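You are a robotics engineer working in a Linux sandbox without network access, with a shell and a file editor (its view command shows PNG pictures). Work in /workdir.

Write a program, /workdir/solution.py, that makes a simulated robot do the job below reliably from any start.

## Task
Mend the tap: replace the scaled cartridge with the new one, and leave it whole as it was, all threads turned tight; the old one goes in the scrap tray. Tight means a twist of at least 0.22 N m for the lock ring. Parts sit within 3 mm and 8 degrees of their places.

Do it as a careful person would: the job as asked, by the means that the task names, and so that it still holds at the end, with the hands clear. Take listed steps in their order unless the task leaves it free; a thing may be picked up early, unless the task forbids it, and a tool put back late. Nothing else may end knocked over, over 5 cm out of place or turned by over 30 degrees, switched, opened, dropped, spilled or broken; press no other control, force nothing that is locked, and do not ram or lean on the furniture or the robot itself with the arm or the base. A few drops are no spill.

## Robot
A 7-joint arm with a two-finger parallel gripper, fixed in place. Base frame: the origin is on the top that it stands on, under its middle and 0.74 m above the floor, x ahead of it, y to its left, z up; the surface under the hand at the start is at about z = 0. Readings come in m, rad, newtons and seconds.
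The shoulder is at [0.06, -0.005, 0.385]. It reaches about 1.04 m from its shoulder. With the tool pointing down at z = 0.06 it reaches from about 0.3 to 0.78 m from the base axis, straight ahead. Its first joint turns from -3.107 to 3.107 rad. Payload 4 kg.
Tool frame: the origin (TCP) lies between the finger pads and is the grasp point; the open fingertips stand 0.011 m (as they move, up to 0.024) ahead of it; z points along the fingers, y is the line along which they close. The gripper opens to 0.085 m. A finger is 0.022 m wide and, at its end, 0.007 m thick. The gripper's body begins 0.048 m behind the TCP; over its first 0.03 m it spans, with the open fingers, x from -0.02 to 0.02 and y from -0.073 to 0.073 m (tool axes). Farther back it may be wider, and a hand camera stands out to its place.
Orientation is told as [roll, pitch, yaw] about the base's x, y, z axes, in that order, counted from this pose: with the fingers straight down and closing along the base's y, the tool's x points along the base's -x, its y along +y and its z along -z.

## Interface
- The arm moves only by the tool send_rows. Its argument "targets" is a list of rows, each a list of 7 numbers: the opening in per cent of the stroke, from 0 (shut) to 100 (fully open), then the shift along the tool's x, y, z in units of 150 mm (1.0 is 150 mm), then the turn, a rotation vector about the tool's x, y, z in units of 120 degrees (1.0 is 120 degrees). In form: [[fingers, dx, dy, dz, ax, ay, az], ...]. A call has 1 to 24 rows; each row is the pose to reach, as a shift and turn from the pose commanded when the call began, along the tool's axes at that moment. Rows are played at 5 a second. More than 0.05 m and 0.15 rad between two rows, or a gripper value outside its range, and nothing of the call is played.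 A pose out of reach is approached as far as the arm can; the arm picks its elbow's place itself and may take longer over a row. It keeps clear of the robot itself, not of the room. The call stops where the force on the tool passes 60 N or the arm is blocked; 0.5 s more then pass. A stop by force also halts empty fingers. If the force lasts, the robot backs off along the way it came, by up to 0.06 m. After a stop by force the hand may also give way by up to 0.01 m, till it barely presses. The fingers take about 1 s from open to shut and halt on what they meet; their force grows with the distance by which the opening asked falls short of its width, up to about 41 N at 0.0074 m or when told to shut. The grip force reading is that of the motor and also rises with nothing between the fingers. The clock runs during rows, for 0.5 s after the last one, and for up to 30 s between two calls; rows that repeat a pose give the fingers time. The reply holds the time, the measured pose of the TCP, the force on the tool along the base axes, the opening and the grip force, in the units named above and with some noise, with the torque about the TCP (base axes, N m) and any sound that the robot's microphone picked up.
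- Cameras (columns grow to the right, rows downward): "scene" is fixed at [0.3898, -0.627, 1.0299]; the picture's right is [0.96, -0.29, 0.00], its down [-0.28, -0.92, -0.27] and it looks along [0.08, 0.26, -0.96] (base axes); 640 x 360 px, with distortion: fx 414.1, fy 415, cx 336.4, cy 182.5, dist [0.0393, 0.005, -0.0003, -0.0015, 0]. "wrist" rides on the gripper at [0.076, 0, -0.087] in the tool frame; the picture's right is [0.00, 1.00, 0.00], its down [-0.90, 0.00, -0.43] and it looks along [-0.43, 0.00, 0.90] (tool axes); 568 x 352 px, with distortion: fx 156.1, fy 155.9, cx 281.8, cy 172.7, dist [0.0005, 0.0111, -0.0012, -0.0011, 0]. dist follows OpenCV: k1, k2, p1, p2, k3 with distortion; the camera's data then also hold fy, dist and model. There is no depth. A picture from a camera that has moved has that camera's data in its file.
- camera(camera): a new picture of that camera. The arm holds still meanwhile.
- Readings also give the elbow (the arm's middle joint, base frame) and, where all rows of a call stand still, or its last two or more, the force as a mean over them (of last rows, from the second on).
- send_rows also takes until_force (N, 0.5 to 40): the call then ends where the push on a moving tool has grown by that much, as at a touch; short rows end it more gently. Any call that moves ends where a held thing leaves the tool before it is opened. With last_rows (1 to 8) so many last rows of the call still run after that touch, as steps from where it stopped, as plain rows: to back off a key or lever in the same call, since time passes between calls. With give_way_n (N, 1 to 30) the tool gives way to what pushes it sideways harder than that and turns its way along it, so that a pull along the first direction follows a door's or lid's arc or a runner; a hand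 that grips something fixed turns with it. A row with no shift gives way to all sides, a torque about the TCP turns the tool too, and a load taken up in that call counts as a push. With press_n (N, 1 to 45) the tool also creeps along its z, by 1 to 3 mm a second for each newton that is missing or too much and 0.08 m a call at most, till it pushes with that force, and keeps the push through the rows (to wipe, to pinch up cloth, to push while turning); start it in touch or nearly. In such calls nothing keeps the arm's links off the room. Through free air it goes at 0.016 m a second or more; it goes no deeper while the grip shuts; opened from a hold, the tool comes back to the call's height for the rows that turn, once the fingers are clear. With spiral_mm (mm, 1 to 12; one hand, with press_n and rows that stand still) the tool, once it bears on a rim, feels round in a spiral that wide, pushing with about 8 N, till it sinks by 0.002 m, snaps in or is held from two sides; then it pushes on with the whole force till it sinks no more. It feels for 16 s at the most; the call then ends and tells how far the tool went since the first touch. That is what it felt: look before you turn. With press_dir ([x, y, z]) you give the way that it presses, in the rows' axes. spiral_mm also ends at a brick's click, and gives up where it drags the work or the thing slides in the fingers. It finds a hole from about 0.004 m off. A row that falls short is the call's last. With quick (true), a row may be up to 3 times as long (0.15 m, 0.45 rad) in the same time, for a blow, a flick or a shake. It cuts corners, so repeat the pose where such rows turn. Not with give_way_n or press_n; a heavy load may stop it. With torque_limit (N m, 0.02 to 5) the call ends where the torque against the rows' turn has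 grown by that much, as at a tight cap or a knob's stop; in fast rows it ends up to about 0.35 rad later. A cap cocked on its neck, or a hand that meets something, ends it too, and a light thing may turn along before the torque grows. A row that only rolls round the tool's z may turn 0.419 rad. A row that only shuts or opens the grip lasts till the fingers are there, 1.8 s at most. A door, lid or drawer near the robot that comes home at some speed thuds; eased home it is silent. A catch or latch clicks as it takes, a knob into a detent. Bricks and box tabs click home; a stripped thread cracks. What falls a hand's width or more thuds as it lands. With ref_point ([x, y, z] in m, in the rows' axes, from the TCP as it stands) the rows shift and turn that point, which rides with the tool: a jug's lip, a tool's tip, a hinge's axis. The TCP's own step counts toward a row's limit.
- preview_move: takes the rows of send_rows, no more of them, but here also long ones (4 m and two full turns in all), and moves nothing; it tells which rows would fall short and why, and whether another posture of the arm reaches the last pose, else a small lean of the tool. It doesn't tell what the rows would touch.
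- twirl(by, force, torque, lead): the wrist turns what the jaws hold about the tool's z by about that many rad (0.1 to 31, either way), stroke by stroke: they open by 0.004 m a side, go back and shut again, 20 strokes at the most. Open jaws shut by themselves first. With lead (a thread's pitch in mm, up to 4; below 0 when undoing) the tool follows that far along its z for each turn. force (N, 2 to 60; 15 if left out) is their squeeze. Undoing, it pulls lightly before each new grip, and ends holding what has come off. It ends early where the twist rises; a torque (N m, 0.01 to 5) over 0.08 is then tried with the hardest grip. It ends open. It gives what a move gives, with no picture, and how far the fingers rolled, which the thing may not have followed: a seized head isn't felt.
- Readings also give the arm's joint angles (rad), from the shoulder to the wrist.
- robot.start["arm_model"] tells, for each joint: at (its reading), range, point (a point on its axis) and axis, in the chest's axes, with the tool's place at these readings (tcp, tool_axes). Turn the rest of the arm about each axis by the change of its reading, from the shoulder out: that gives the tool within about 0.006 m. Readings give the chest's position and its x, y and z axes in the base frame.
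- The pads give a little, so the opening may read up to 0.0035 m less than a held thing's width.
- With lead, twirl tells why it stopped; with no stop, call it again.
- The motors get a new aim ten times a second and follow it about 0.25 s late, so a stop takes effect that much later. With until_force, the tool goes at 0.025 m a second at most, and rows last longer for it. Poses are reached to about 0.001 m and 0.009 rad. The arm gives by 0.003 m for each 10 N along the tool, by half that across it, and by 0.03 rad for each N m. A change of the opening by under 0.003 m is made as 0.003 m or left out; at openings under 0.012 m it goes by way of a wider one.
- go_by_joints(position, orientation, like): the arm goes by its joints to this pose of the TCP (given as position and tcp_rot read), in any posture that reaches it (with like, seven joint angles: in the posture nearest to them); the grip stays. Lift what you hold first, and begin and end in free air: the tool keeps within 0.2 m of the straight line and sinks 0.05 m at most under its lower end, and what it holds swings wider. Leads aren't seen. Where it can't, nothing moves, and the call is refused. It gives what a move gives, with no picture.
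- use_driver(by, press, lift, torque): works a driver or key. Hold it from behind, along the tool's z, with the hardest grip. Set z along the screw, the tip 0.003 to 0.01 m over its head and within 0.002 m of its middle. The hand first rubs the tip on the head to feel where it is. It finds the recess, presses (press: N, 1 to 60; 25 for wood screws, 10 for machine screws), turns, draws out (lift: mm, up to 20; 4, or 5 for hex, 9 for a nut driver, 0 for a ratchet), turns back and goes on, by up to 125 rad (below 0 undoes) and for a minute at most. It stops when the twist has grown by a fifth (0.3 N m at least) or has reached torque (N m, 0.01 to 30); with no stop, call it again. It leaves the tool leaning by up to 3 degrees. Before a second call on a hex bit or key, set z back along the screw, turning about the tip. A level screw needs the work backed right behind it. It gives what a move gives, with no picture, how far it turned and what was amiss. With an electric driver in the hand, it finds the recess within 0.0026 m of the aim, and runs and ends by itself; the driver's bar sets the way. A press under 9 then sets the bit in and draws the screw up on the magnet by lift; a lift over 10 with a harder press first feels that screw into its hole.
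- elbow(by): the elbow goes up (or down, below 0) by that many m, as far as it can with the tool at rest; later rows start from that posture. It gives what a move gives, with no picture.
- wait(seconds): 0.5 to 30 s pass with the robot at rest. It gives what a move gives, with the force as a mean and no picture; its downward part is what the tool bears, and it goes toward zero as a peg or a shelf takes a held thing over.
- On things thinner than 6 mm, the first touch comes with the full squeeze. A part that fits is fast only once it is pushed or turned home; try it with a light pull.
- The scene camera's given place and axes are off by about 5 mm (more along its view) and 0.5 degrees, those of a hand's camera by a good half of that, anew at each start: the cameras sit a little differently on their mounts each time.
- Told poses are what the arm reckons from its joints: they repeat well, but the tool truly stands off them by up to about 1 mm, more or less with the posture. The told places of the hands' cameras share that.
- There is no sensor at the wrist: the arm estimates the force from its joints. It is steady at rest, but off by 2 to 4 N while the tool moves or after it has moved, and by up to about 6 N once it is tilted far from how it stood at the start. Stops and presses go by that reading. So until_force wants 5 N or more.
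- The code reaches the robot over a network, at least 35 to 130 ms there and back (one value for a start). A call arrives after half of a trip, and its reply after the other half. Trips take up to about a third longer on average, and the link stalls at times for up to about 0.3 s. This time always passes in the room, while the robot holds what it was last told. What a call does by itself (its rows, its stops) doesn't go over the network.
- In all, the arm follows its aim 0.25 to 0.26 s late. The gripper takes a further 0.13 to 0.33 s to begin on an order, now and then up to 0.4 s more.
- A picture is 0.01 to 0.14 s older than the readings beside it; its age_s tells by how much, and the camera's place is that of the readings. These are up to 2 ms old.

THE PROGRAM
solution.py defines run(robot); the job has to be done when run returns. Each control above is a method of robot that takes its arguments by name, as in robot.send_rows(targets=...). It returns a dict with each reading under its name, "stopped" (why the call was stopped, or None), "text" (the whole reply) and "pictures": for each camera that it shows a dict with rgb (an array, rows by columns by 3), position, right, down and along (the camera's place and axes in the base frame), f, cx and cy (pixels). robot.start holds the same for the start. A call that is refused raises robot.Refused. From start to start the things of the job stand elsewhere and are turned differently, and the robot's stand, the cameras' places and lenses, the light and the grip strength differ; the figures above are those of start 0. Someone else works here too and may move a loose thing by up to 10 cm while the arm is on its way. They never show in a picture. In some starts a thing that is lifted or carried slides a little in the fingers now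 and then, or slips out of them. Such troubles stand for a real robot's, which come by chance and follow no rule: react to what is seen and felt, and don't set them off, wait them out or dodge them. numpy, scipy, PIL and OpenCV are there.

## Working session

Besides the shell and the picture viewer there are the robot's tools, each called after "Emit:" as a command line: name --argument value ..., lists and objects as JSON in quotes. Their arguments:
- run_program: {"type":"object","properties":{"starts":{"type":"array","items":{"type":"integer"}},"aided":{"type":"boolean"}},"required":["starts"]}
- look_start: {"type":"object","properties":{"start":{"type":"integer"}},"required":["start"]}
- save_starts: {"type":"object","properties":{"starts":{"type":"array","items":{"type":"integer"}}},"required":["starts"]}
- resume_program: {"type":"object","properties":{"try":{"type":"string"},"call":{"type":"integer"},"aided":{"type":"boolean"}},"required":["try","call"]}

Start 0 reads:
clock: 0.0
position: [0.4323, -0.1986, 0.3849]
tcp_rot: [0.0, 0.0, -0.002]
contact_force: [0.0, 0.0, 0.0]
moment: [0.0, 0.0, 0.0]
opening: 0.0852
grasp_force: 0.0
joint angles: [-0.035, 0.321, 0.627, 1.593, -0.194, 1.29, -2.45]
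elbow: [0.1958, -0.012, 0.7831]
chest position: [0.0002, 0.0002, 0.3849]
chest axes: [[1.0, -0.0004, 0.0], [0.0004, 1.0, 0.0], [0.0, 0.0, 1.0]]
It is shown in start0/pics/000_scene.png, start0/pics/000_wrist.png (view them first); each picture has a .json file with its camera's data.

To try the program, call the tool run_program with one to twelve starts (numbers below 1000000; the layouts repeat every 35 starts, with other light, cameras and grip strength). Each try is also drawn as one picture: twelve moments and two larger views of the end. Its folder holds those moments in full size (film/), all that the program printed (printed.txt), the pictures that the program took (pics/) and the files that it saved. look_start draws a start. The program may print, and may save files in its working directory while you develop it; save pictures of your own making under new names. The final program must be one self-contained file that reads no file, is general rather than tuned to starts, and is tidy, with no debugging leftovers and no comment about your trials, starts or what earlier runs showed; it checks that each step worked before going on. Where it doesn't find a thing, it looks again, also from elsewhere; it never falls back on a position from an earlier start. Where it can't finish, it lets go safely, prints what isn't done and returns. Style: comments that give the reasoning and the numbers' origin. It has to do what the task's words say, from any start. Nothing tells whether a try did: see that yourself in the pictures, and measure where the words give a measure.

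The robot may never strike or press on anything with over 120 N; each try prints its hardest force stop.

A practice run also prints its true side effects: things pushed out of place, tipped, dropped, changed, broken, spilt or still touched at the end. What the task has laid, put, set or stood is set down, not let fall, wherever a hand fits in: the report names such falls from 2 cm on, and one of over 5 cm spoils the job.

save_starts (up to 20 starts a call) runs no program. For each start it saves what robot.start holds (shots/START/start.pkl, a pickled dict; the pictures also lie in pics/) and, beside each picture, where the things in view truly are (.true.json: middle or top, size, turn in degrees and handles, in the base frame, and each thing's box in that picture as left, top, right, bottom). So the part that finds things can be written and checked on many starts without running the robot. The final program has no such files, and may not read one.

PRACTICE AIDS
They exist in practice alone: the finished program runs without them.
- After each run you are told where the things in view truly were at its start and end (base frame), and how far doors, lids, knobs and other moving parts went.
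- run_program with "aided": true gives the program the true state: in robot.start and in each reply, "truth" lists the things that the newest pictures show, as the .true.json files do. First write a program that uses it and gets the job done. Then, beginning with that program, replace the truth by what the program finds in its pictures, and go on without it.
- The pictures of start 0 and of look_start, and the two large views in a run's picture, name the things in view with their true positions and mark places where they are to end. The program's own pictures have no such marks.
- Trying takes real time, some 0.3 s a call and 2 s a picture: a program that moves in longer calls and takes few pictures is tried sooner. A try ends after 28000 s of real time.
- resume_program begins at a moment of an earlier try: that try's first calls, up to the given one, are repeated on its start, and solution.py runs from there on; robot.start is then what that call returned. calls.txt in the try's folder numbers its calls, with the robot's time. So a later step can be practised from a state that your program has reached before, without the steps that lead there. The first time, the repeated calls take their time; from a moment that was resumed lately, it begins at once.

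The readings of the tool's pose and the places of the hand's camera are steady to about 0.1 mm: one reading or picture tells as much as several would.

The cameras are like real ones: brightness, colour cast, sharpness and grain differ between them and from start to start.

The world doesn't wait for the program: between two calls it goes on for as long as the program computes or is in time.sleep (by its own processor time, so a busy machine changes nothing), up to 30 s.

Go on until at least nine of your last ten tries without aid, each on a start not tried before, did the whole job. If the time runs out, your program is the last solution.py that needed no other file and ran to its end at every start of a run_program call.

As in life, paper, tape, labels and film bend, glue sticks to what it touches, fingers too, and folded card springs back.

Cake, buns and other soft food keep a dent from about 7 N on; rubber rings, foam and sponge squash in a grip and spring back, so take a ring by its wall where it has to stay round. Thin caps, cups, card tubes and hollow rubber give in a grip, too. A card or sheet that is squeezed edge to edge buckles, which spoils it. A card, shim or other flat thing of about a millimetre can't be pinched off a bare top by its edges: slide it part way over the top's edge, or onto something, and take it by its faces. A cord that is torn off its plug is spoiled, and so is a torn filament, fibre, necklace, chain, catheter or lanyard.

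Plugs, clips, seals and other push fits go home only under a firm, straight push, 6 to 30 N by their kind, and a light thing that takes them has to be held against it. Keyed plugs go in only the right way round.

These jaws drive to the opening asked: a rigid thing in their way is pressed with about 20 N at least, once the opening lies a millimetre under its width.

```bash
cd /workdir; ls -laR . | head -50; cat start0/pics/*.json; nproc; free -g; python3 -c "import cv2, scipy, numpy; print(cv2.__version__, scipy.__version__, numpy.__version__)"; pip list 2>/dev/null
```

```text
.:
total 16
drwxr-xr-x  4 agent agent 4096 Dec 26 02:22 .
drwxr-xr-x 22 root  root  4096 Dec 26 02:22 ..
drwxr-xr-x  2 agent agent 4096 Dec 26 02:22 pics
drwxr-xr-x  3 agent agent 4096 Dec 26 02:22 start0

./pics:
total 8
drwxr-xr-x 2 agent agent 4096 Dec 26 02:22 .
drwxr-xr-x 4 agent agent 4096 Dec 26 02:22 ..

./start0:
total 12
drwxr-xr-x 3 agent agent 4096 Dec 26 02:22 .
drwxr-xr-x 4 agent agent 4096 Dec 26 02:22 ..
drwxr-xr-x 2 agent agent 4096 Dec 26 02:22 pics

./start0/pics:
total 672
drwxr-xr-x 2 agent agent   4096 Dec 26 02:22 .
drwxr-xr-x 3 agent agent   4096 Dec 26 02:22 ..
-rw-r--r-- 1 agent agent    276 Jan  1  1970 000_scene.json
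-rw-r--r-- 1 agent agent 316451 Jan  1  1970 000_scene.png
-rw-r--r-- 1 agent agent    275 Jan  1  1970 000_wrist.json
-rw-r--r-- 1 agent agent 348412 Jan  1  1970 000_wrist.png
{"position": [0.3898, -0.627, 1.0299], "right": [0.9566, -0.2913, 0.0], "down": [-0.2805, -0.9213, -0.2692], "along": [0.0784, 0.2575, -0.9631], "f": 414.1, "cx": 336.4, "cy": 182.5, "fy": 415.0, "dist": [0.0393, 0.005, -0.0003, -0.0015, 0], "model": "radial", "age_s": 0.113}{"position": [0.3563, -0.198, 0.4712], "right": [0.0014, 1.0, -0.0015], "down": [0.9026, -0.0006, 0.4304], "along": [0.4304, -0.002, -0.9026], "f": 156.1, "cx": 281.8, "cy": 172.7, "fy": 155.9, "dist": [0.0005, 0.0111, -0.0012, -0.0011, 0], "model": "radial", "age_s": 0.126}2
               total        used        free      shared  buff/cache   available
Mem:               3           0           3           0           0           3
Swap:              0           0           0
4.12.0 1.16.1 2.3.5
```

View /workdir/start0/pics/000_scene.png

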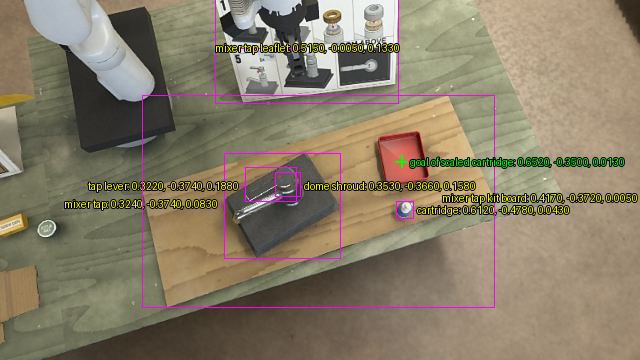

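View /workdir/start0/pics/000_wrist.png

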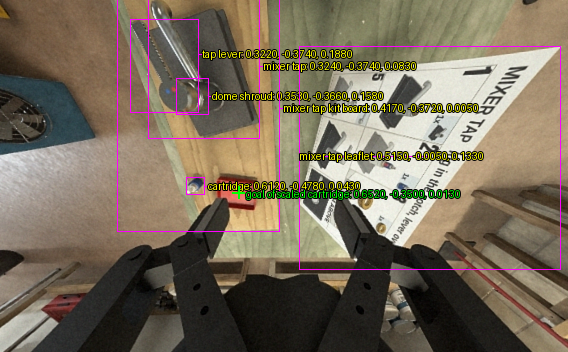

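Emit:
save_starts --starts '[0,1,2,3,4,5,6,7,8,9,10,11,12,13,14,15,16,17,18,19]'

```text
shots/0: start.pkl, pics/000_scene.true.json, pics/000_wrist.true.json
shots/1: start.pkl, pics/000_scene.true.json, pics/000_wrist.true.json
shots/2: start.pkl, pics/000_scene.true.json, pics/000_wrist.true.json
shots/3: start.pkl, pics/000_scene.true.json, pics/000_wrist.true.json
shots/4: start.pkl, pics/000_scene.true.json, pics/000_wrist.true.json
shots/5: start.pkl, pics/000_scene.true.json, pics/000_wrist.true.json
shots/6: start.pkl, pics/000_scene.true.json, pics/000_wrist.true.json
shots/7: start.pkl, pics/000_scene.true.json, pics/000_wrist.true.json
shots/8: start.pkl, pics/000_scene.true.json, pics/000_wrist.true.json
shots/9: start.pkl, pics/000_scene.true.json, pics/000_wrist.true.json
shots/10: start.pkl, pics/000_scene.true.json, pics/000_wrist.true.json
shots/11: start.pkl, pics/000_scene.true.json, pics/000_wrist.true.json
shots/12: start.pkl, pics/000_scene.true.json, pics/000_wrist.true.json
shots/13: start.pkl, pics/000_scene.true.json, pics/000_wrist.true.json
shots/14: start.pkl, pics/000_scene.true.json, pics/000_wrist.true.json
shots/15: start.pkl, pics/000_scene.true.json, pics/000_wrist.true.json
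shots/16: start.pkl, pics/000_scene.true.json, pics/000_wrist.true.json
shots/17: start.pkl, pics/000_scene.true.json, pics/000_wrist.true.json
shots/18: start.pkl, pics/000_scene.true.json, pics/000_wrist.true.json
shots/19: start.pkl, pics/000_scene.true.json, pics/000_wrist.true.json
```

Emit:
look_start --start 1

```text
clock: 0.0
position: [0.0718, -0.4545, 0.3976]
tcp_rot: [-0.002, 0.0, 0.0]
contact_force: [0.0, 0.0, 0.0]
moment: [0.0, 0.0, 0.0]
opening: 0.0853
grasp_force: 0.0
joint angles: [-1.503, 0.358, 0.066, 1.443, -0.024, 1.34, -1.571]
elbow: [0.0649, -0.1481, 0.7791]
chest position: [0.0002, 0.0, 0.3849]
chest axes: [[1.0, 0.0, 0.0], [0.0, 1.0, 0.0], [0.0, 0.0, 1.0]]
pictures: runs/002_start1/pics/000_scene.png, runs/002_start1/pics/000_wrist.png
```

```bash
cd /workdir; cat shots/0/pics/000_scene.true.json; echo; cat shots/0/pics/000_wrist.true.json; echo; ls -R shots/0 runs; python3 -c "
import pickle
d=pickle.load(open('shots/0/start.pkl','rb'))
for k,v in d.items():
    if k=='pictures':
        for c,p in v.items(): print(c,{a:(b if a!='rgb' else b.shape) for a,b in p.items()})
    else: print(k,v)
"
```

```text
{"time_s": 0.0, "things": [{"name": "mixer tap", "centre": [0.324, -0.374, 0.083], "size": [0.24, 0.17, 0.148], "yaw": 15.0, "tilt": 0, "foot_top_z": [0.009, 0.157], "box": [224, 153, 340, 258]}, {"name": "cartridge", "centre": [0.612, -0.478, 0.043], "size": [0.035, 0.038, 0.068], "yaw": 104.0, "tilt": 0, "foot_top_z": [0.009, 0.077], "box": [396, 201, 413, 218]}, {"name": "dome shroud", "centre": [0.353, -0.366, 0.158], "size": [0.055, 0.055, 0.026], "yaw": 15.0, "tilt": 0, "foot_top_z": [0.145, 0.172], "box": [275, 172, 300, 196]}, {"name": "tap lever", "centre": [0.322, -0.374, 0.188], "size": [0.111, 0.047, 0.029], "yaw": 15.0, "tilt":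 0, "foot_top_z": [0.173, 0.202], "box": [245, 167, 296, 201]}, {"name": "scrap tray", "top": [0.652, -0.35, 0.013], "size": [0.102, 0.122], "yaw": 172.0}, {"name": "mixer tap leaflet", "centre": [0.515, -0.005, 0.133], "size": [0.42, 0.193, 0.265], "yaw": -9.0, "tilt": 0, "foot_top_z": [0.0, 0.265], "box": [215, -3, 398, 103]}, {"name": "mixer tap kit board", "centre": [0.417, -0.372, 0.005], "size": [0.84, 0.3, 0.009], "yaw": 2.0, "tilt": 0, "foot_top_z": [0.0, 0.009], "box": [142, 95, 494, 307]}]}
{"time_s": 0.0, "things": [{"name": "mixer tap", "centre": [0.324, -0.374, 0.083], "size": [0.24, 0.17, 0.148], "yaw": 15.0, "tilt": 0, "foot_top_z": [0.009, 0.157], "box": [148, -2, 259, 138]}, {"name": "cartridge", "centre": [0.612, -0.478, 0.043], "size": [0.035, 0.038, 0.068], "yaw": 104.0, "tilt": 0, "foot_top_z": [0.009, 0.077], "box": [186, 177, 204, 194]}, {"name": "dome shroud", "centre": [0.353, -0.366, 0.158], "size": [0.055, 0.055, 0.026], "yaw": 15.0, "tilt": 0, "foot_top_z": [0.145, 0.172], "box": [176, 78, 208, 114]}, {"name": "tap lever", "centre": [0.322, -0.374, 0.188], "size": [0.111, 0.047, 0.029], "yaw": 15.0, "tilt": 0, "foot_top_z": [0.173, 0.202], "box": [130, 19, 198, 112]}, {"name": "scrap tray", "top": [0.652, -0.35, 0.013], "size": [0.102, 0.122], "yaw": 172.0}, {"name": "mixer tap leaflet", "centre": [0.515, -0.005, 0.133], "size": [0.42, 0.193, 0.265], "yaw": -9.0, "tilt": 0, "foot_top_z": [0.0, 0.265], "box": [299, 46, 560, 269]}, {"name": "mixer tap kit board", "centre": [0.417, -0.372, 0.005], "size": [0.84, 0.3, 0.009], "yaw": 2.0, "tilt": 0, "foot_top_z": [0.0, 0.009], "box": [117, -16, 279, 231]}]}
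runs:
002_start1

runs/002_start1:
pics

runs/002_start1/pics:
000_scene.json
000_scene.png
000_wrist.json
000_wrist.png

shots/0:
pics
start.pkl

shots/0/pics:
000_scene.json
000_scene.png
000_scene.true.json
000_wrist.json
000_wrist.png
000_wrist.true.json
stopped None
text clock: 0.0
position: [0.4323, -0.1986, 0.3849]
tcp_rot: [0.0, 0.0, -0.002]
contact_force: [0.0, 0.0, 0.0]
moment: [0.0, 0.0, 0.0]
opening: 0.0852
grasp_force: 0.0
joint angles: [-0.035, 0.321, 0.627, 1.593, -0.194, 1.29, -2.45]
elbow: [0.1958, -0.012, 0.7831]
chest position: [0.0002, 0.0002, 0.3849]
chest axes: [[1.0, -0.0004, 0.0], [0.0004, 1.0, 0.0], [0.0, 0.0, 1.0]]
clock 0.0
position [0.4323, -0.1986, 0.3849]
tcp_rot [0.0, 0.0, -0.002]
contact_force [0.0, 0.0, 0.0]
moment [0.0, 0.0, 0.0]
opening 0.0852
grasp_force 0.0
joint angles [-0.035, 0.321, 0.627, 1.593, -0.194, 1.29, -2.45]
elbow [0.1958, -0.012, 0.7831]
chest position [0.0002, 0.0002, 0.3849]
chest axes [[1.0, -0.0004, 0.0], [0.0004, 1.0, 0.0], [0.0, 0.0, 1.0]]
scene {'position': array([ 0.3898, -0.627 ,  1.0299]), 'right': array([ 0.9566, -0.2913,  0.    ]), 'down': array([-0.2805, -0.9213, -0.2692]), 'along': array([ 0.0784,  0.2575, -0.9631]), 'f': 414.1, 'cx': 336.4, 'cy': 182.5, 'fy': 415.0, 'dist': array([ 0.0393,  0.005 , -0.0003, -0.0015,  0.    ]), 'model': 'radial', 'age_s': 0.113, 'rgb': (360, 640, 3)}
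wrist {'position': array([ 0.3563, -0.198 ,  0.4712]), 'right': array([ 0.0014,  1.    , -0.0015]), 'down': array([ 9.026e-01, -6.000e-04,  4.304e-01]), 'along': array([ 0.4304, -0.002 , -0.9026]), 'f': 156.1, 'cx': 281.8, 'cy': 172.7, 'fy': 155.9, 'dist': array([ 0.0005,  0.0111, -0.0012, -0.0011,  0.    ]), 'model': 'radial', 'age_s': 0.126, 'rgb': (352, 568, 3)}
arm_model {'at': [-0.0356, 0.32149, 0.62657, 1.59383, -0.19426, 1.28997, -2.45044], 'range': [[-3.05433, 3.05433], [-2.19911, 2.19911], [-3.05433, 3.05433], [0.03491, 2.53073], [-3.05433, 3.05433], [-2.04204, 2.04204], [-3.05433, 3.05433]], 'point': [[0.06, 0.0, -0.1283], [0.0598, -0.0054, 0.0], [0.126, -0.0141, 0.1996], [0.1962, -0.0115, 0.3981], [0.3541, -0.1342, 0.339], [0.4325, -0.199, 0.3096], [0.4326, -0.1988, 0.1421]], 'axis': [[0.0, 0.0, 1.0], [0.0357, 0.9994, 0.0], [-0.3157, 0.0113, -0.9488], [0.5849, 0.7897, -0.1853], [-0.7397, 0.613, 0.2777], [0.6382, 0.7699, 0.0003], [0.0003, -0.0006, 1.0]], 'slides': [False, False, False, False, False, False, False], 'tcp': [0.4325, -0.1987, 0.0001], 'tool_axes': [[-1.0, 0.0009, 0.0003], [0.0009, 1.0, 0.0006], [-0.0003, 0.0006, -1.0]]}
```

View /workdir/runs/002_start1/pics/000_scene.png

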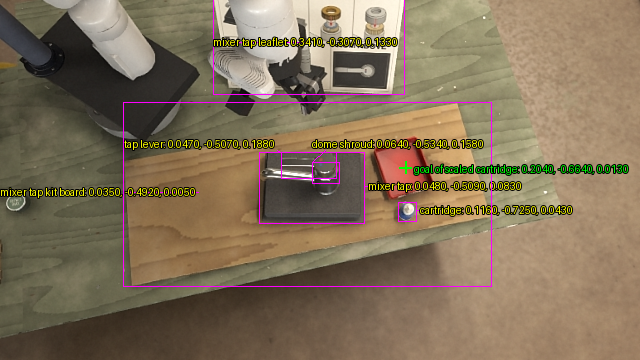

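View /workdir/runs/002_start1/pics/000_wrist.png

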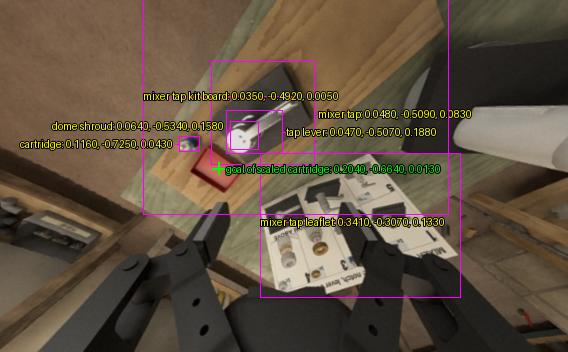

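Emit:
save_starts --starts '[20,21,22,23,24,25,26,27,28,29,30,31,32,33,34]'

```text
shots/20: start.pkl, pics/000_scene.true.json, pics/000_wrist.true.json
shots/21: start.pkl, pics/000_scene.true.json, pics/000_wrist.true.json
shots/22: start.pkl, pics/000_scene.true.json, pics/000_wrist.true.json
shots/23: start.pkl, pics/000_scene.true.json, pics/000_wrist.true.json
shots/24: start.pkl, pics/000_scene.true.json, pics/000_wrist.true.json
shots/25: start.pkl, pics/000_scene.true.json, pics/000_wrist.true.json
shots/26: start.pkl, pics/000_scene.true.json, pics/000_wrist.true.json
shots/27: start.pkl, pics/000_scene.true.json, pics/000_wrist.true.json
shots/28: start.pkl, pics/000_scene.true.json, pics/000_wrist.true.json
shots/29: start.pkl, pics/000_scene.true.json, pics/000_wrist.true.json
shots/30: start.pkl, pics/000_scene.true.json, pics/000_wrist.true.json
shots/31: start.pkl, pics/000_scene.true.json, pics/000_wrist.true.json
shots/32: start.pkl, pics/000_scene.true.json, pics/000_wrist.true.json
shots/33: start.pkl, pics/000_scene.true.json, pics/000_wrist.true.json
shots/34: start.pkl, pics/000_scene.true.json, pics/000_wrist.true.json
```

```bash
cd /workdir; cat > tab.py <<'E'
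import pickle, json, numpy as np
for s in range(35):
    d=pickle.load(open(f'shots/{s}/start.pkl','rb'))
    T={}
    for c in ('wrist','scene'):
        for t in json.load(open(f'shots/{s}/pics/000_{c}.true.json'))['things']: T[t['name']]=t
    def f(n):
        if n not in T: return '-'
        t=T[n]; c=t.get('centre',t.get('top'))
        return f"({c[0]:.3f},{c[1]:.3f},{c[2]:.3f} y{t['yaw']:.0f} r{np.hypot(c[0],c[1]):.2f})"
    print(s,'tcp',d['position'],d['tcp_rot'][2],'shroud',f('dome shroud'),'lever',f('tap lever'),'cart',f('cartridge'),'tray',f('scrap tray'),'board',f('mixer tap kit board'),'leaf',f('mixer tap leaflet'), [n for n in T if n not in ('dome shroud','tap lever','cartridge','scrap tray','mixer tap kit board','mixer tap leaflet','mixer tap')])
E
python3 tab.py
python3 - <<'E'
import pickle, numpy as np, cv2
for c,(w,h),n in (('scene',(480,270),4),('wrist',(426,264),4)):
  for part in range(2):
    ims=[cv2.resize(pickle.load(open(f'/workdir/shots/{s}/start.pkl','rb'))['pictures'][c]['rgb'][...,::-1],(w,h),interpolation=cv2.INTER_AREA) for s in range(part*16,part*16+16)]
    cv2.imwrite(f'/workdir/pics/m_{c}{part}.png',np.vstack([np.hstack(ims[i*n:(i+1)*n]) for i in range(4)]))
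E
```

```text
0 tcp [0.4323, -0.1986, 0.3849] -0.002 shroud (0.353,-0.366,0.158 y15 r0.51) lever (0.322,-0.374,0.188 y15 r0.49) cart (0.612,-0.478,0.043 y104 r0.78) tray (0.652,-0.350,0.013 y172 r0.74) board (0.417,-0.372,0.005 y2 r0.56) leaf (0.515,-0.005,0.133 y-9 r0.52) []
1 tcp [0.0718, -0.4545, 0.3976] 0.0 shroud (0.064,-0.534,0.158 y-57 r0.54) lever (0.047,-0.507,0.188 y-57 r0.51) cart (0.116,-0.725,0.043 y143 r0.73) tray (0.204,-0.664,0.013 y-40 r0.69) board (0.035,-0.492,0.005 y-46 r0.49) leaf (0.341,-0.307,0.133 y-59 r0.46) []
2 tcp [-0.0354, -0.4587, 0.4087] 0.001 shroud (0.120,-0.554,0.158 y-42 r0.57) lever (0.097,-0.532,0.188 y-42 r0.54) cart (0.058,-0.691,0.043 y-172 r0.69) tray (0.225,-0.801,0.013 y13 r0.83) board (0.101,-0.565,0.005 y-46 r0.57) leaf - []
3 tcp [-0.0482, -0.4847, 0.362] -0.001 shroud (0.009,-0.518,0.158 y-53 r0.52) lever (-0.010,-0.492,0.188 y-53 r0.49) cart (0.146,-0.630,0.043 y35 r0.65) tray (0.242,-0.736,0.013 y-44 r0.77) board (-0.001,-0.527,0.005 y-44 r0.53) leaf (0.177,-0.300,0.133 y-42 r0.35) []
4 tcp [-0.1053, -0.4479, 0.3945] 0.0 shroud (0.098,-0.474,0.158 y-35 r0.48) lever (0.071,-0.456,0.188 y-35 r0.46) cart (0.126,-0.713,0.043 y-2 r0.72) tray (0.337,-0.707,0.013 y-46 r0.78) board (0.099,-0.492,0.005 y-46 r0.50) leaf - []
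5 tcp [0.4319, -0.3296, 0.3796] 0.0 shroud (0.103,-0.504,0.158 y-53 r0.51) lever (0.084,-0.478,0.188 y-53 r0.49) cart (0.123,-0.683,0.043 y-79 r0.69) tray (0.315,-0.618,0.013 y21 r0.69) board - leaf (0.351,-0.296,0.133 y-38 r0.46) []
6 tcp [0.219, -0.4043, 0.4076] 0.0 shroud (0.074,-0.502,0.158 y-48 r0.51) lever (0.053,-0.478,0.188 y-48 r0.48) cart (0.105,-0.676,0.043 y116 r0.68) tray (0.296,-0.701,0.013 y-43 r0.76) board (0.047,-0.498,0.005 y-43 r0.50) leaf (0.336,-0.325,0.133 y-34 r0.47) []
7 tcp [0.5094, 0.1892, 0.4237] 0.0 shroud (0.545,-0.029,0.158 y37 r0.55) lever (0.519,-0.048,0.188 y37 r0.52) cart (0.678,0.034,0.043 y-150 r0.68) tray (0.765,0.257,0.013 y45 r0.81) board - leaf (0.365,0.343,0.133 y48 r0.50) []
8 tcp [-0.0896, -0.3655, 0.4419] 0.0 shroud (0.087,-0.493,0.158 y-37 r0.50) lever (0.061,-0.474,0.188 y-37 r0.48) cart (0.196,-0.618,0.043 y-25 r0.65) tray (0.130,-0.742,0.013 y30 r0.75) board - leaf - []
9 tcp [0.4552, 0.0616, 0.416] 0.0 shroud (0.644,-0.132,0.158 y134 r0.66) lever (0.666,-0.156,0.188 y134 r0.68) cart (0.512,-0.012,0.043 y143 r0.51) tray (0.383,0.134,0.023 y132 r0.41) board - leaf - []
10 tcp [0.3519, -0.3871, 0.3772] 0.0 shroud (0.027,-0.481,0.158 y-35 r0.48) lever (0.001,-0.462,0.188 y-35 r0.46) cart (0.102,-0.614,0.043 y-35 r0.62) tray (0.289,-0.733,0.013 y-47 r0.79) board - leaf (0.364,-0.319,0.133 y-55 r0.48) []
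11 tcp [0.2767, -0.3676, 0.4416] 0.0 shroud (0.204,-0.344,0.158 y-11 r0.40) lever (0.172,-0.338,0.188 y-11 r0.38) cart (0.404,-0.394,0.043 y126 r0.56) tray (0.582,-0.294,0.013 y1 r0.65) board (0.263,-0.320,0.005 y1 r0.41) leaf - []
12 tcp [0.1267, -0.4001, 0.3528] 0.0 shroud (0.023,-0.549,0.158 y-55 r0.55) lever (0.005,-0.522,0.188 y-55 r0.52) cart (0.152,-0.643,0.043 y-158 r0.66) tray (0.082,-0.765,0.013 y136 r0.77) board (0.000,-0.542,0.005 y-46 r0.54) leaf (0.329,-0.389,0.133 y-28 r0.51) []
13 tcp [0.3252, -0.325, 0.4211] 0.0 shroud (0.041,-0.585,0.158 y-48 r0.59) lever (0.019,-0.561,0.188 y-48 r0.56) cart (0.011,-0.732,0.043 y121 r0.73) tray (0.246,-0.736,0.013 y-46 r0.78) board - leaf (0.213,-0.299,0.133 y-37 r0.37) []
14 tcp [0.5358, -0.0866, 0.3847] -0.002 shroud (0.309,-0.311,0.158 y13 r0.44) lever (0.277,-0.318,0.188 y13 r0.42) cart (0.524,-0.402,0.043 y-120 r0.66) tray (0.542,-0.292,0.023 y95 r0.62) board - leaf (0.397,0.031,0.133 y6 r0.40) []
15 tcp [-0.01, -0.4598, 0.3908] 0.0 shroud (0.062,-0.468,0.158 y-34 r0.47) lever (0.035,-0.450,0.188 y-34 r0.45) cart (0.129,-0.677,0.043 y140 r0.69) tray (0.190,-0.586,0.023 y-46 r0.62) board (0.026,-0.416,0.005 y-44 r0.42) leaf - []
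16 tcp [0.1069, -0.4334, 0.4219] 0.002 shroud (0.048,-0.533,0.158 y-59 r0.54) lever (0.032,-0.505,0.188 y-59 r0.51) cart (0.169,-0.616,0.043 y-142 r0.64) tray (0.266,-0.681,0.013 y-43 r0.73) board (0.020,-0.475,0.005 y-43 r0.48) leaf (0.269,-0.267,0.133 y-34 r0.38) []
17 tcp [0.4502, -0.0298, 0.4199] -0.003 shroud (0.365,-0.386,0.158 y10 r0.53) lever (0.333,-0.392,0.188 y10 r0.51) cart (0.603,-0.483,0.043 y84 r0.77) tray (0.735,-0.361,0.013 y1 r0.82) board - leaf (0.443,-0.054,0.133 y10 r0.45) []
18 tcp [0.2372, -0.4158, 0.3789] -0.002 shroud (0.276,-0.292,0.158 y20 r0.40) lever (0.246,-0.303,0.188 y20 r0.39) cart (0.447,-0.382,0.043 y-102 r0.59) tray (0.497,-0.263,0.013 y92 r0.56) board (0.302,-0.314,0.005 y0 r0.44) leaf - []
19 tcp [0.2648, -0.3758, 0.4029] 0.0 shroud (0.270,-0.323,0.158 y-9 r0.42) lever (0.239,-0.318,0.188 y-9 r0.40) cart (0.465,-0.330,0.043 y-54 r0.57) tray (0.657,-0.312,0.013 y-1 r0.73) board (0.336,-0.324,0.005 y-1 r0.47) leaf - []
20 tcp [0.0814, -0.4521, 0.4032] 0.002 shroud (0.071,-0.499,0.158 y-55 r0.50) lever (0.052,-0.473,0.188 y-55 r0.48) cart (0.176,-0.629,0.043 y-129 r0.65) tray (0.290,-0.724,0.013 y-46 r0.78) board (0.053,-0.508,0.005 y-46 r0.51) leaf (0.309,-0.267,0.133 y-28 r0.41) []
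21 tcp [0.3572, 0.3099, 0.4168] 0.0 shroud (0.387,0.325,0.158 y89 r0.51) lever (0.386,0.292,0.188 y89 r0.48) cart (0.393,0.467,0.043 y-60 r0.61) tray (0.356,0.685,0.013 y91 r0.77) board (0.383,0.366,0.005 y91 r0.53) leaf - []
22 tcp [-0.1615, -0.3399, 0.4145] 0.0 shroud (0.037,-0.559,0.158 y-42 r0.56) lever (0.013,-0.537,0.188 y-42 r0.54) cart (0.139,-0.678,0.043 y84 r0.69) tray (0.261,-0.700,0.013 y-53 r0.75) board - leaf - []
23 tcp [0.4343, -0.1508, 0.4174] 0.002 shroud (0.607,-0.116,0.158 y129 r0.62) lever (0.627,-0.141,0.188 y129 r0.64) cart (0.688,0.010,0.043 y-160 r0.69) tray (0.364,0.129,0.013 y136 r0.39) board - leaf (0.409,-0.305,0.133 y139 r0.51) []
24 tcp [-0.098, -0.3633, 0.4128] 0.0 shroud (0.102,-0.574,0.158 y-53 r0.58) lever (0.083,-0.548,0.188 y-53 r0.55) cart (0.232,-0.661,0.043 y-76 r0.70) tray (0.202,-0.839,0.013 y111 r0.86) board - leaf - []
25 tcp [0.3522, 0.2959, 0.3902] 0.002 shroud (0.373,0.381,0.158 y74 r0.53) lever (0.363,0.350,0.188 y74 r0.50) cart (0.387,0.536,0.043 y16 r0.66) tray (0.356,0.769,0.013 y91 r0.85) board (0.379,0.450,0.005 y91 r0.59) leaf (0.090,0.400,0.133 y95 r0.41) []
26 tcp [0.0492, 0.4575, 0.4136] -0.002 shroud (0.310,0.373,0.158 y92 r0.49) lever (0.311,0.341,0.188 y92 r0.46) cart (0.258,0.565,0.043 y130 r0.62) tray (0.291,0.737,0.013 y90 r0.79) board - leaf (-0.037,0.539,0.133 y83 r0.54) []
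27 tcp [0.1172, -0.3577, 0.4539] 0.0 shroud (0.070,-0.518,0.158 y-52 r0.52) lever (0.050,-0.493,0.188 y-52 r0.50) cart (0.133,-0.658,0.043 y-43 r0.67) tray (0.201,-0.721,0.013 y-50 r0.75) board - leaf (0.312,-0.294,0.133 y-29 r0.43) []
28 tcp [0.0359, 0.4585, 0.4122] 0.0 shroud (0.494,0.374,0.158 y162 r0.62) lever (0.524,0.364,0.188 y162 r0.64) cart (0.281,0.483,0.043 y23 r0.56) tray (0.190,0.345,0.023 y179 r0.39) board - leaf - []
29 tcp [0.4224, 0.3381, 0.3964] 0.002 shroud (0.326,0.396,0.158 y81 r0.51) lever (0.320,0.364,0.188 y81 r0.48) cart (0.312,0.608,0.043 y-34 r0.68) tray (0.290,0.726,0.013 y90 r0.78) board (0.311,0.406,0.005 y90 r0.51) leaf - []
30 tcp [-0.0094, -0.4595, 0.3729] 0.0 shroud (0.022,-0.533,0.158 y-39 r0.53) lever (-0.003,-0.513,0.188 y-39 r0.51) cart (0.069,-0.729,0.043 y102 r0.73) tray (0.175,-0.670,0.013 y-63 r0.69) board (-0.016,-0.523,0.005 y-45 r0.52) leaf (0.280,-0.368,0.133 y-46 r0.46) []
31 tcp [0.5001, -0.0075, 0.3658] 0.0 shroud (0.210,-0.293,0.158 y18 r0.36) lever (0.179,-0.303,0.188 y18 r0.35) cart (0.489,-0.301,0.043 y103 r0.57) tray (0.598,-0.285,0.013 y0 r0.66) board - leaf (0.412,0.000,0.133 y-3 r0.41) []
32 tcp [0.0739, -0.4369, 0.3968] -0.002 shroud (0.172,-0.569,0.158 y-73 r0.59) lever (0.163,-0.539,0.188 y-73 r0.56) cart (0.318,-0.669,0.043 y-78 r0.74) tray (0.393,-0.745,0.013 y-45 r0.84) board (0.152,-0.534,0.005 y-45 r0.56) leaf - []
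33 tcp [0.0402, -0.4578, 0.3909] 0.0 shroud (0.328,-0.389,0.158 y-14 r0.51) lever (0.297,-0.381,0.188 y-14 r0.48) cart (0.481,-0.368,0.043 y-100 r0.61) tray (0.658,-0.464,0.013 y69 r0.81) board - leaf - []
34 tcp [0.3221, -0.328, 0.364] 0.0 shroud (0.104,-0.466,0.158 y-44 r0.48) lever (0.081,-0.443,0.188 y-44 r0.45) cart (0.015,-0.610,0.043 y-104 r0.61) tray (0.081,-0.705,0.013 y38 r0.71) board - leaf (0.259,-0.263,0.133 y-44 r0.37) []
```

View /workdir/pics/m_scene0.png

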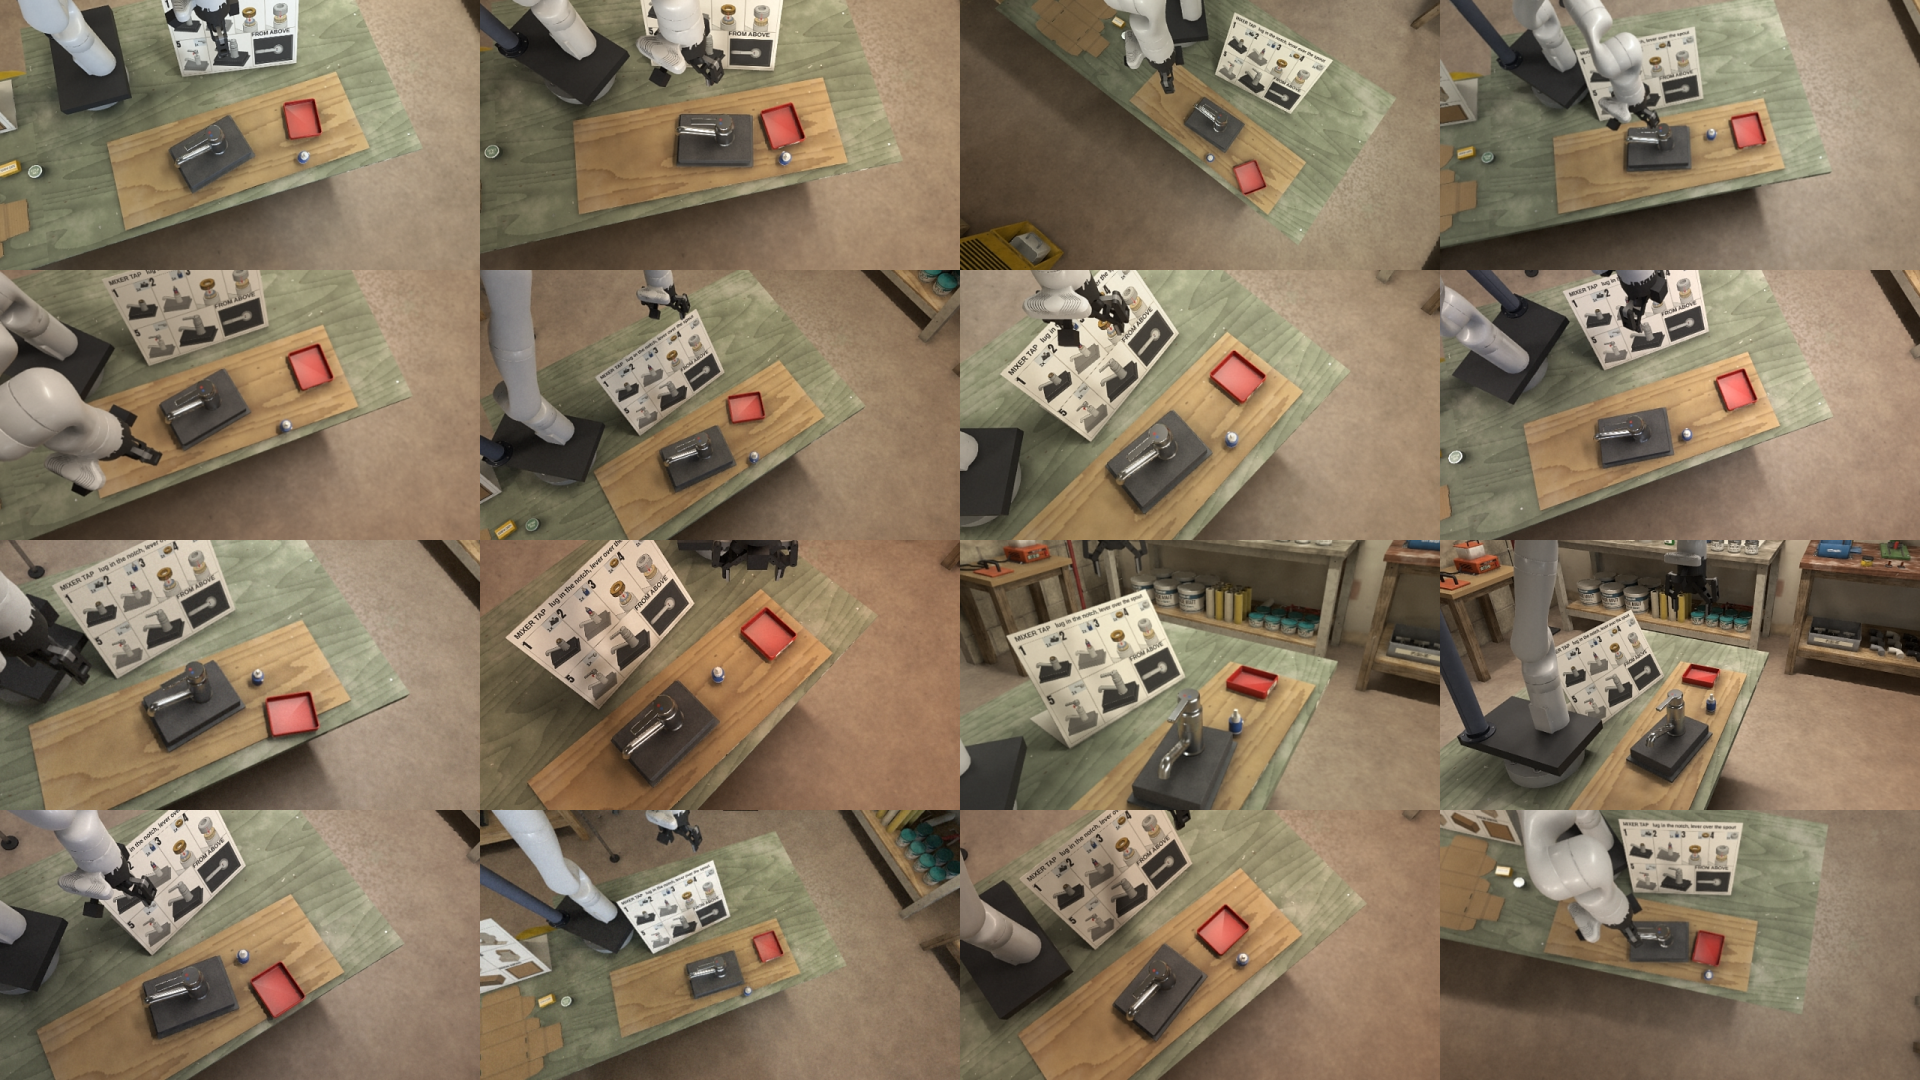

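View /workdir/pics/m_scene1.png

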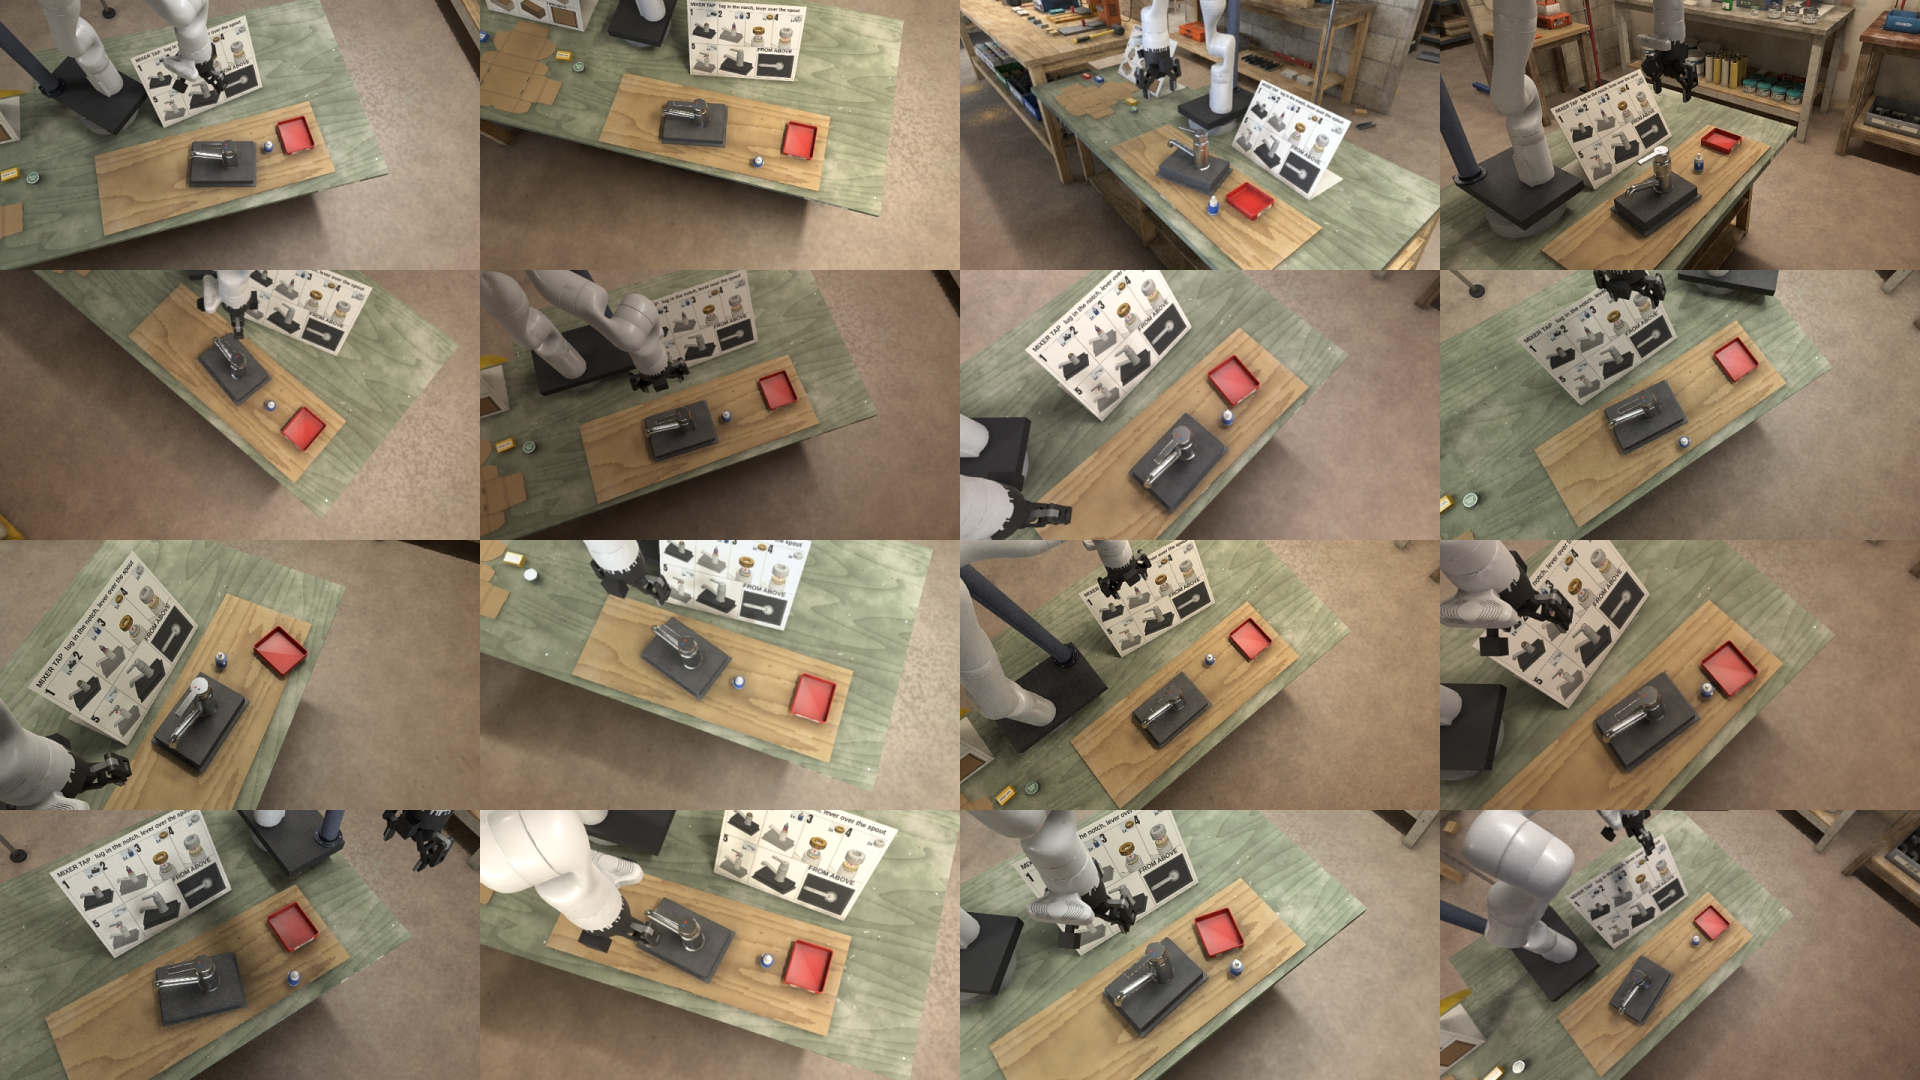

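```bash
cd /workdir; python3 - <<'E'
import pickle, numpy as np, cv2
im=pickle.load(open('shots/10/start.pkl','rb'))['pictures']['scene']['rgb'][...,::-1]
a=cv2.resize(im[50:350,50:400],None,fx=4,fy=4,interpolation=cv2.INTER_CUBIC)
cv2.imwrite('pics/z.png',a)
E
```

```text
(no output)
```

View /workdir/pics/z.png

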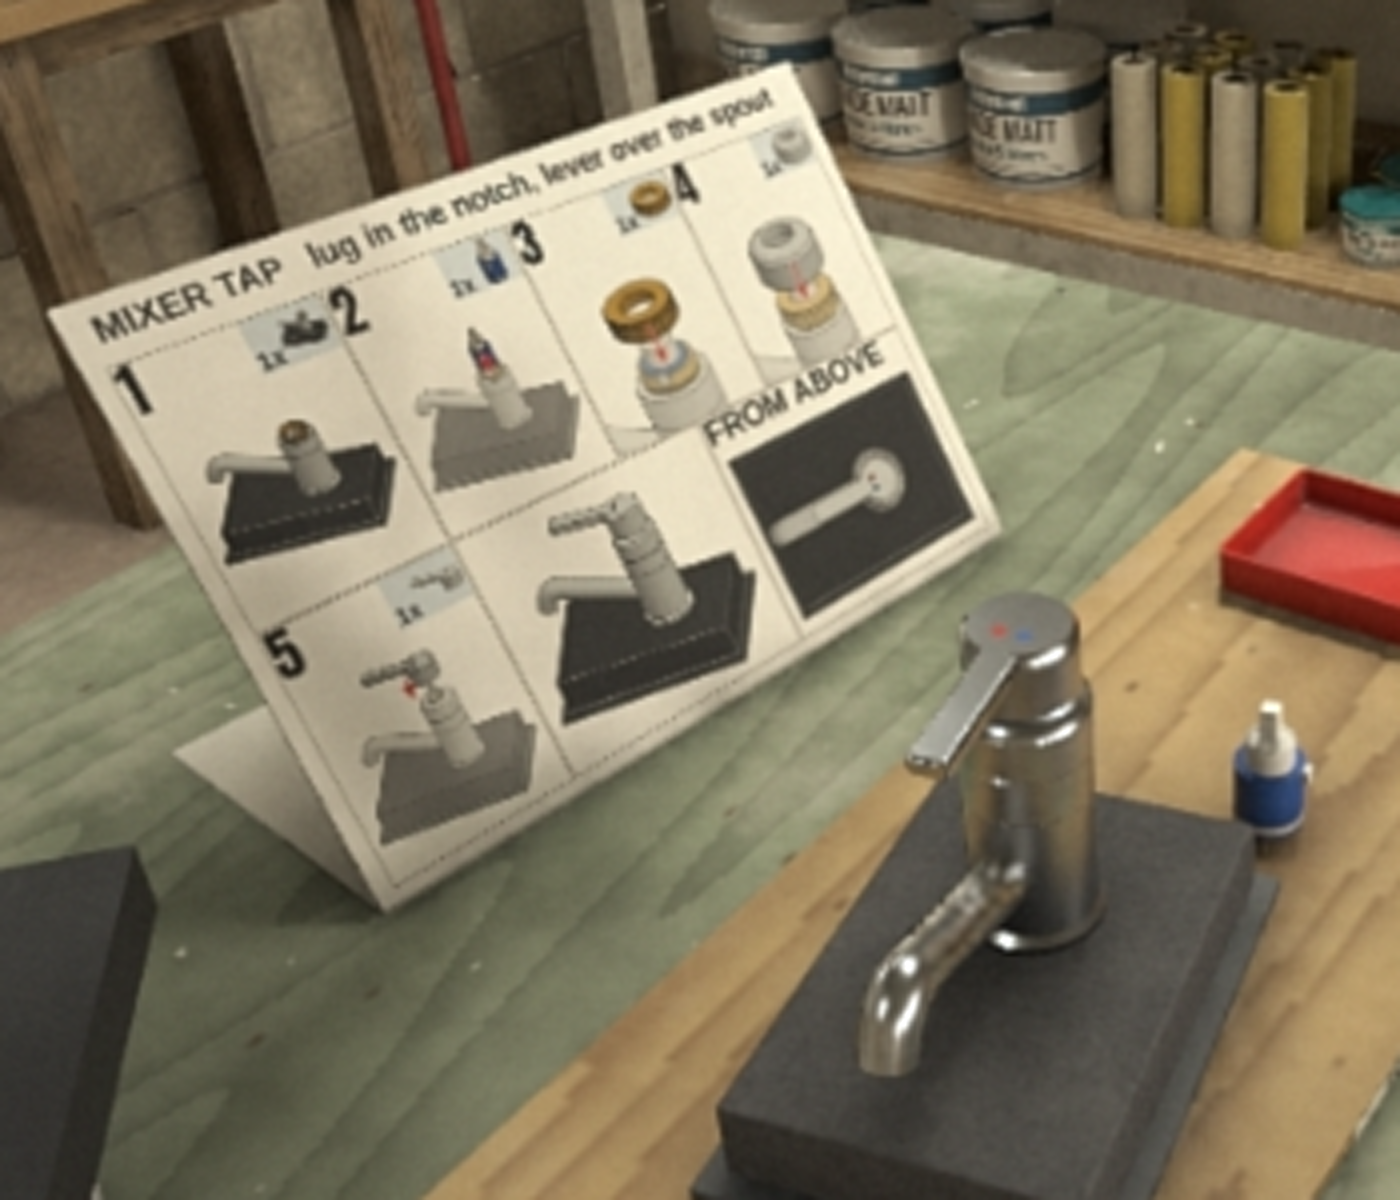

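```bash
mkdir -p /workdir/dev; cd /workdir; cat > dev/xlib.py <<'E'
import numpy as np, cv2, json, pickle
from scipy.spatial.transform import Rotation as Rot
R0=np.diag([-1.,1,-1])
def rot_of(rpy): return Rot.from_euler('xyz',rpy).as_matrix()@R0
def down(yaw,pitch=0.): return Rot.from_euler('z',yaw).as_matrix()@Rot.from_euler('y',pitch).as_matrix()@R0
class Arm:
    def __init__(s,robot):
        s.r=robot; s.take(robot.start); s.sync(); s.g=min(100,s.last['opening']/0.085*100); s.n=0
    def take(s,rep):
        s.last=rep; s.p=np.array(rep['position']); s.R=rot_of(rep['tcp_rot']); s.F=np.array(rep['contact_force']); return rep
    def sync(s): s.cp=s.p.copy(); s.cR=s.R.copy()
    def show(s,tag=''):
        r=s.last
        print(tag,'t',r['clock'],'p',r['position'],'rot',r['tcp_rot'],'F',r['contact_force'],'M',r['moment'],'op',r['opening'],'gf',r['grasp_force'],'stop',r['stopped'],'| cmd-p',np.round((s.cp-s.p)*1000,1), 'q7',r['joint angles'][6])
        extra=[l for l in r['text'].split('\n') if l.split(':')[0] not in ('clock','position','tcp_rot','contact_force','moment','opening','grasp_force','joint angles','elbow','chest position','chest axes')]
        if extra: print('    ',extra)
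    def move(s,p=None,R=None,g=None,step=0.04,astep=0.13,hold=0,tag=None,**kw):
        p=s.cp if p is None else np.array(p,float); R=s.cR if R is None else R
        if g is not None: s.g=g
        while True:
            d=s.cR.T@(p-s.cp); rv=Rot.from_matrix(s.cR.T@R).as_rotvec()
            n=max(1,int(np.ceil(max(np.linalg.norm(d)/step,np.linalg.norm(rv)/astep))))
            m=min(n,24-hold)
            rows=[[s.g,*(d*k/n/0.15),*(rv*k/n/np.radians(120))] for k in range(1,m+1)]
            if m==n: rows+=[rows[-1]]*hold
            rep=s.take(s.r.send_rows(targets=[[float(x) for x in r] for r in rows],**kw))
            s.cp=s.cp+s.cR@d*m/n; s.cR=s.cR@Rot.from_rotvec(rv*m/n).as_matrix()
            if tag is not None: s.show(tag)
            if rep['stopped']: s.sync(); return rep
            if m==n: return rep
    def grip(s,g,tag=None): return s.move(g=g,hold=2,tag=tag)
    def pic(s,name,cam='wrist'):
        rep=s.r.camera(camera=cam); s.take(rep)
        P=dict(rep['pictures'][cam]); P['tcp']=s.p; P['R']=s.R; P['truth']=rep.get('truth'); P['opening']=rep['opening']
        pickle.dump(P,open(f'{name}.pkl','wb'))
        return P
    def truth(s):
        t=s.last.get('truth')
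        return t
E
cat > dev/e1.py <<'E'
def run(robot):
    a=Arm(robot)
    print(robot.start['truth'])
    T={t['name']:t for t in robot.start['truth']}
    c=np.array(T['dome shroud']['centre']); yaw=np.radians(T['tap lever']['yaw'])
    a.move([c[0],c[1],0.33],down(yaw),tag='over')
    print(a.last.keys(), a.last['pictures'].keys())
    a.pic('a0')
    a.move([c[0],c[1],0.23],tag='low'); a.pic('a1')
    a.move(R=down(yaw-np.pi/2),tag='side'); a.pic('a2')
    a.move([c[0],c[1],0.33]); 
    k=np.array(T['cartridge']['centre'])
    a.move([k[0],k[1],0.25],down(yaw),tag='cart')
    a.move([k[0],k[1],0.1],tag='cart'); a.pic('c0')
    a.move(R=down(yaw-np.pi/2),tag='cart'); a.pic('c1')
    a.move([k[0],k[1],0.06],tag='cart'); a.pic('c2')
    a.move(R=down(yaw+0.8),tag='cart'); a.pic('c3')
    a.move([k[0],k[1],0.3],tag='cart')
E
cat dev/xlib.py dev/e1.py > solution.py
```

```text
(no output)
```

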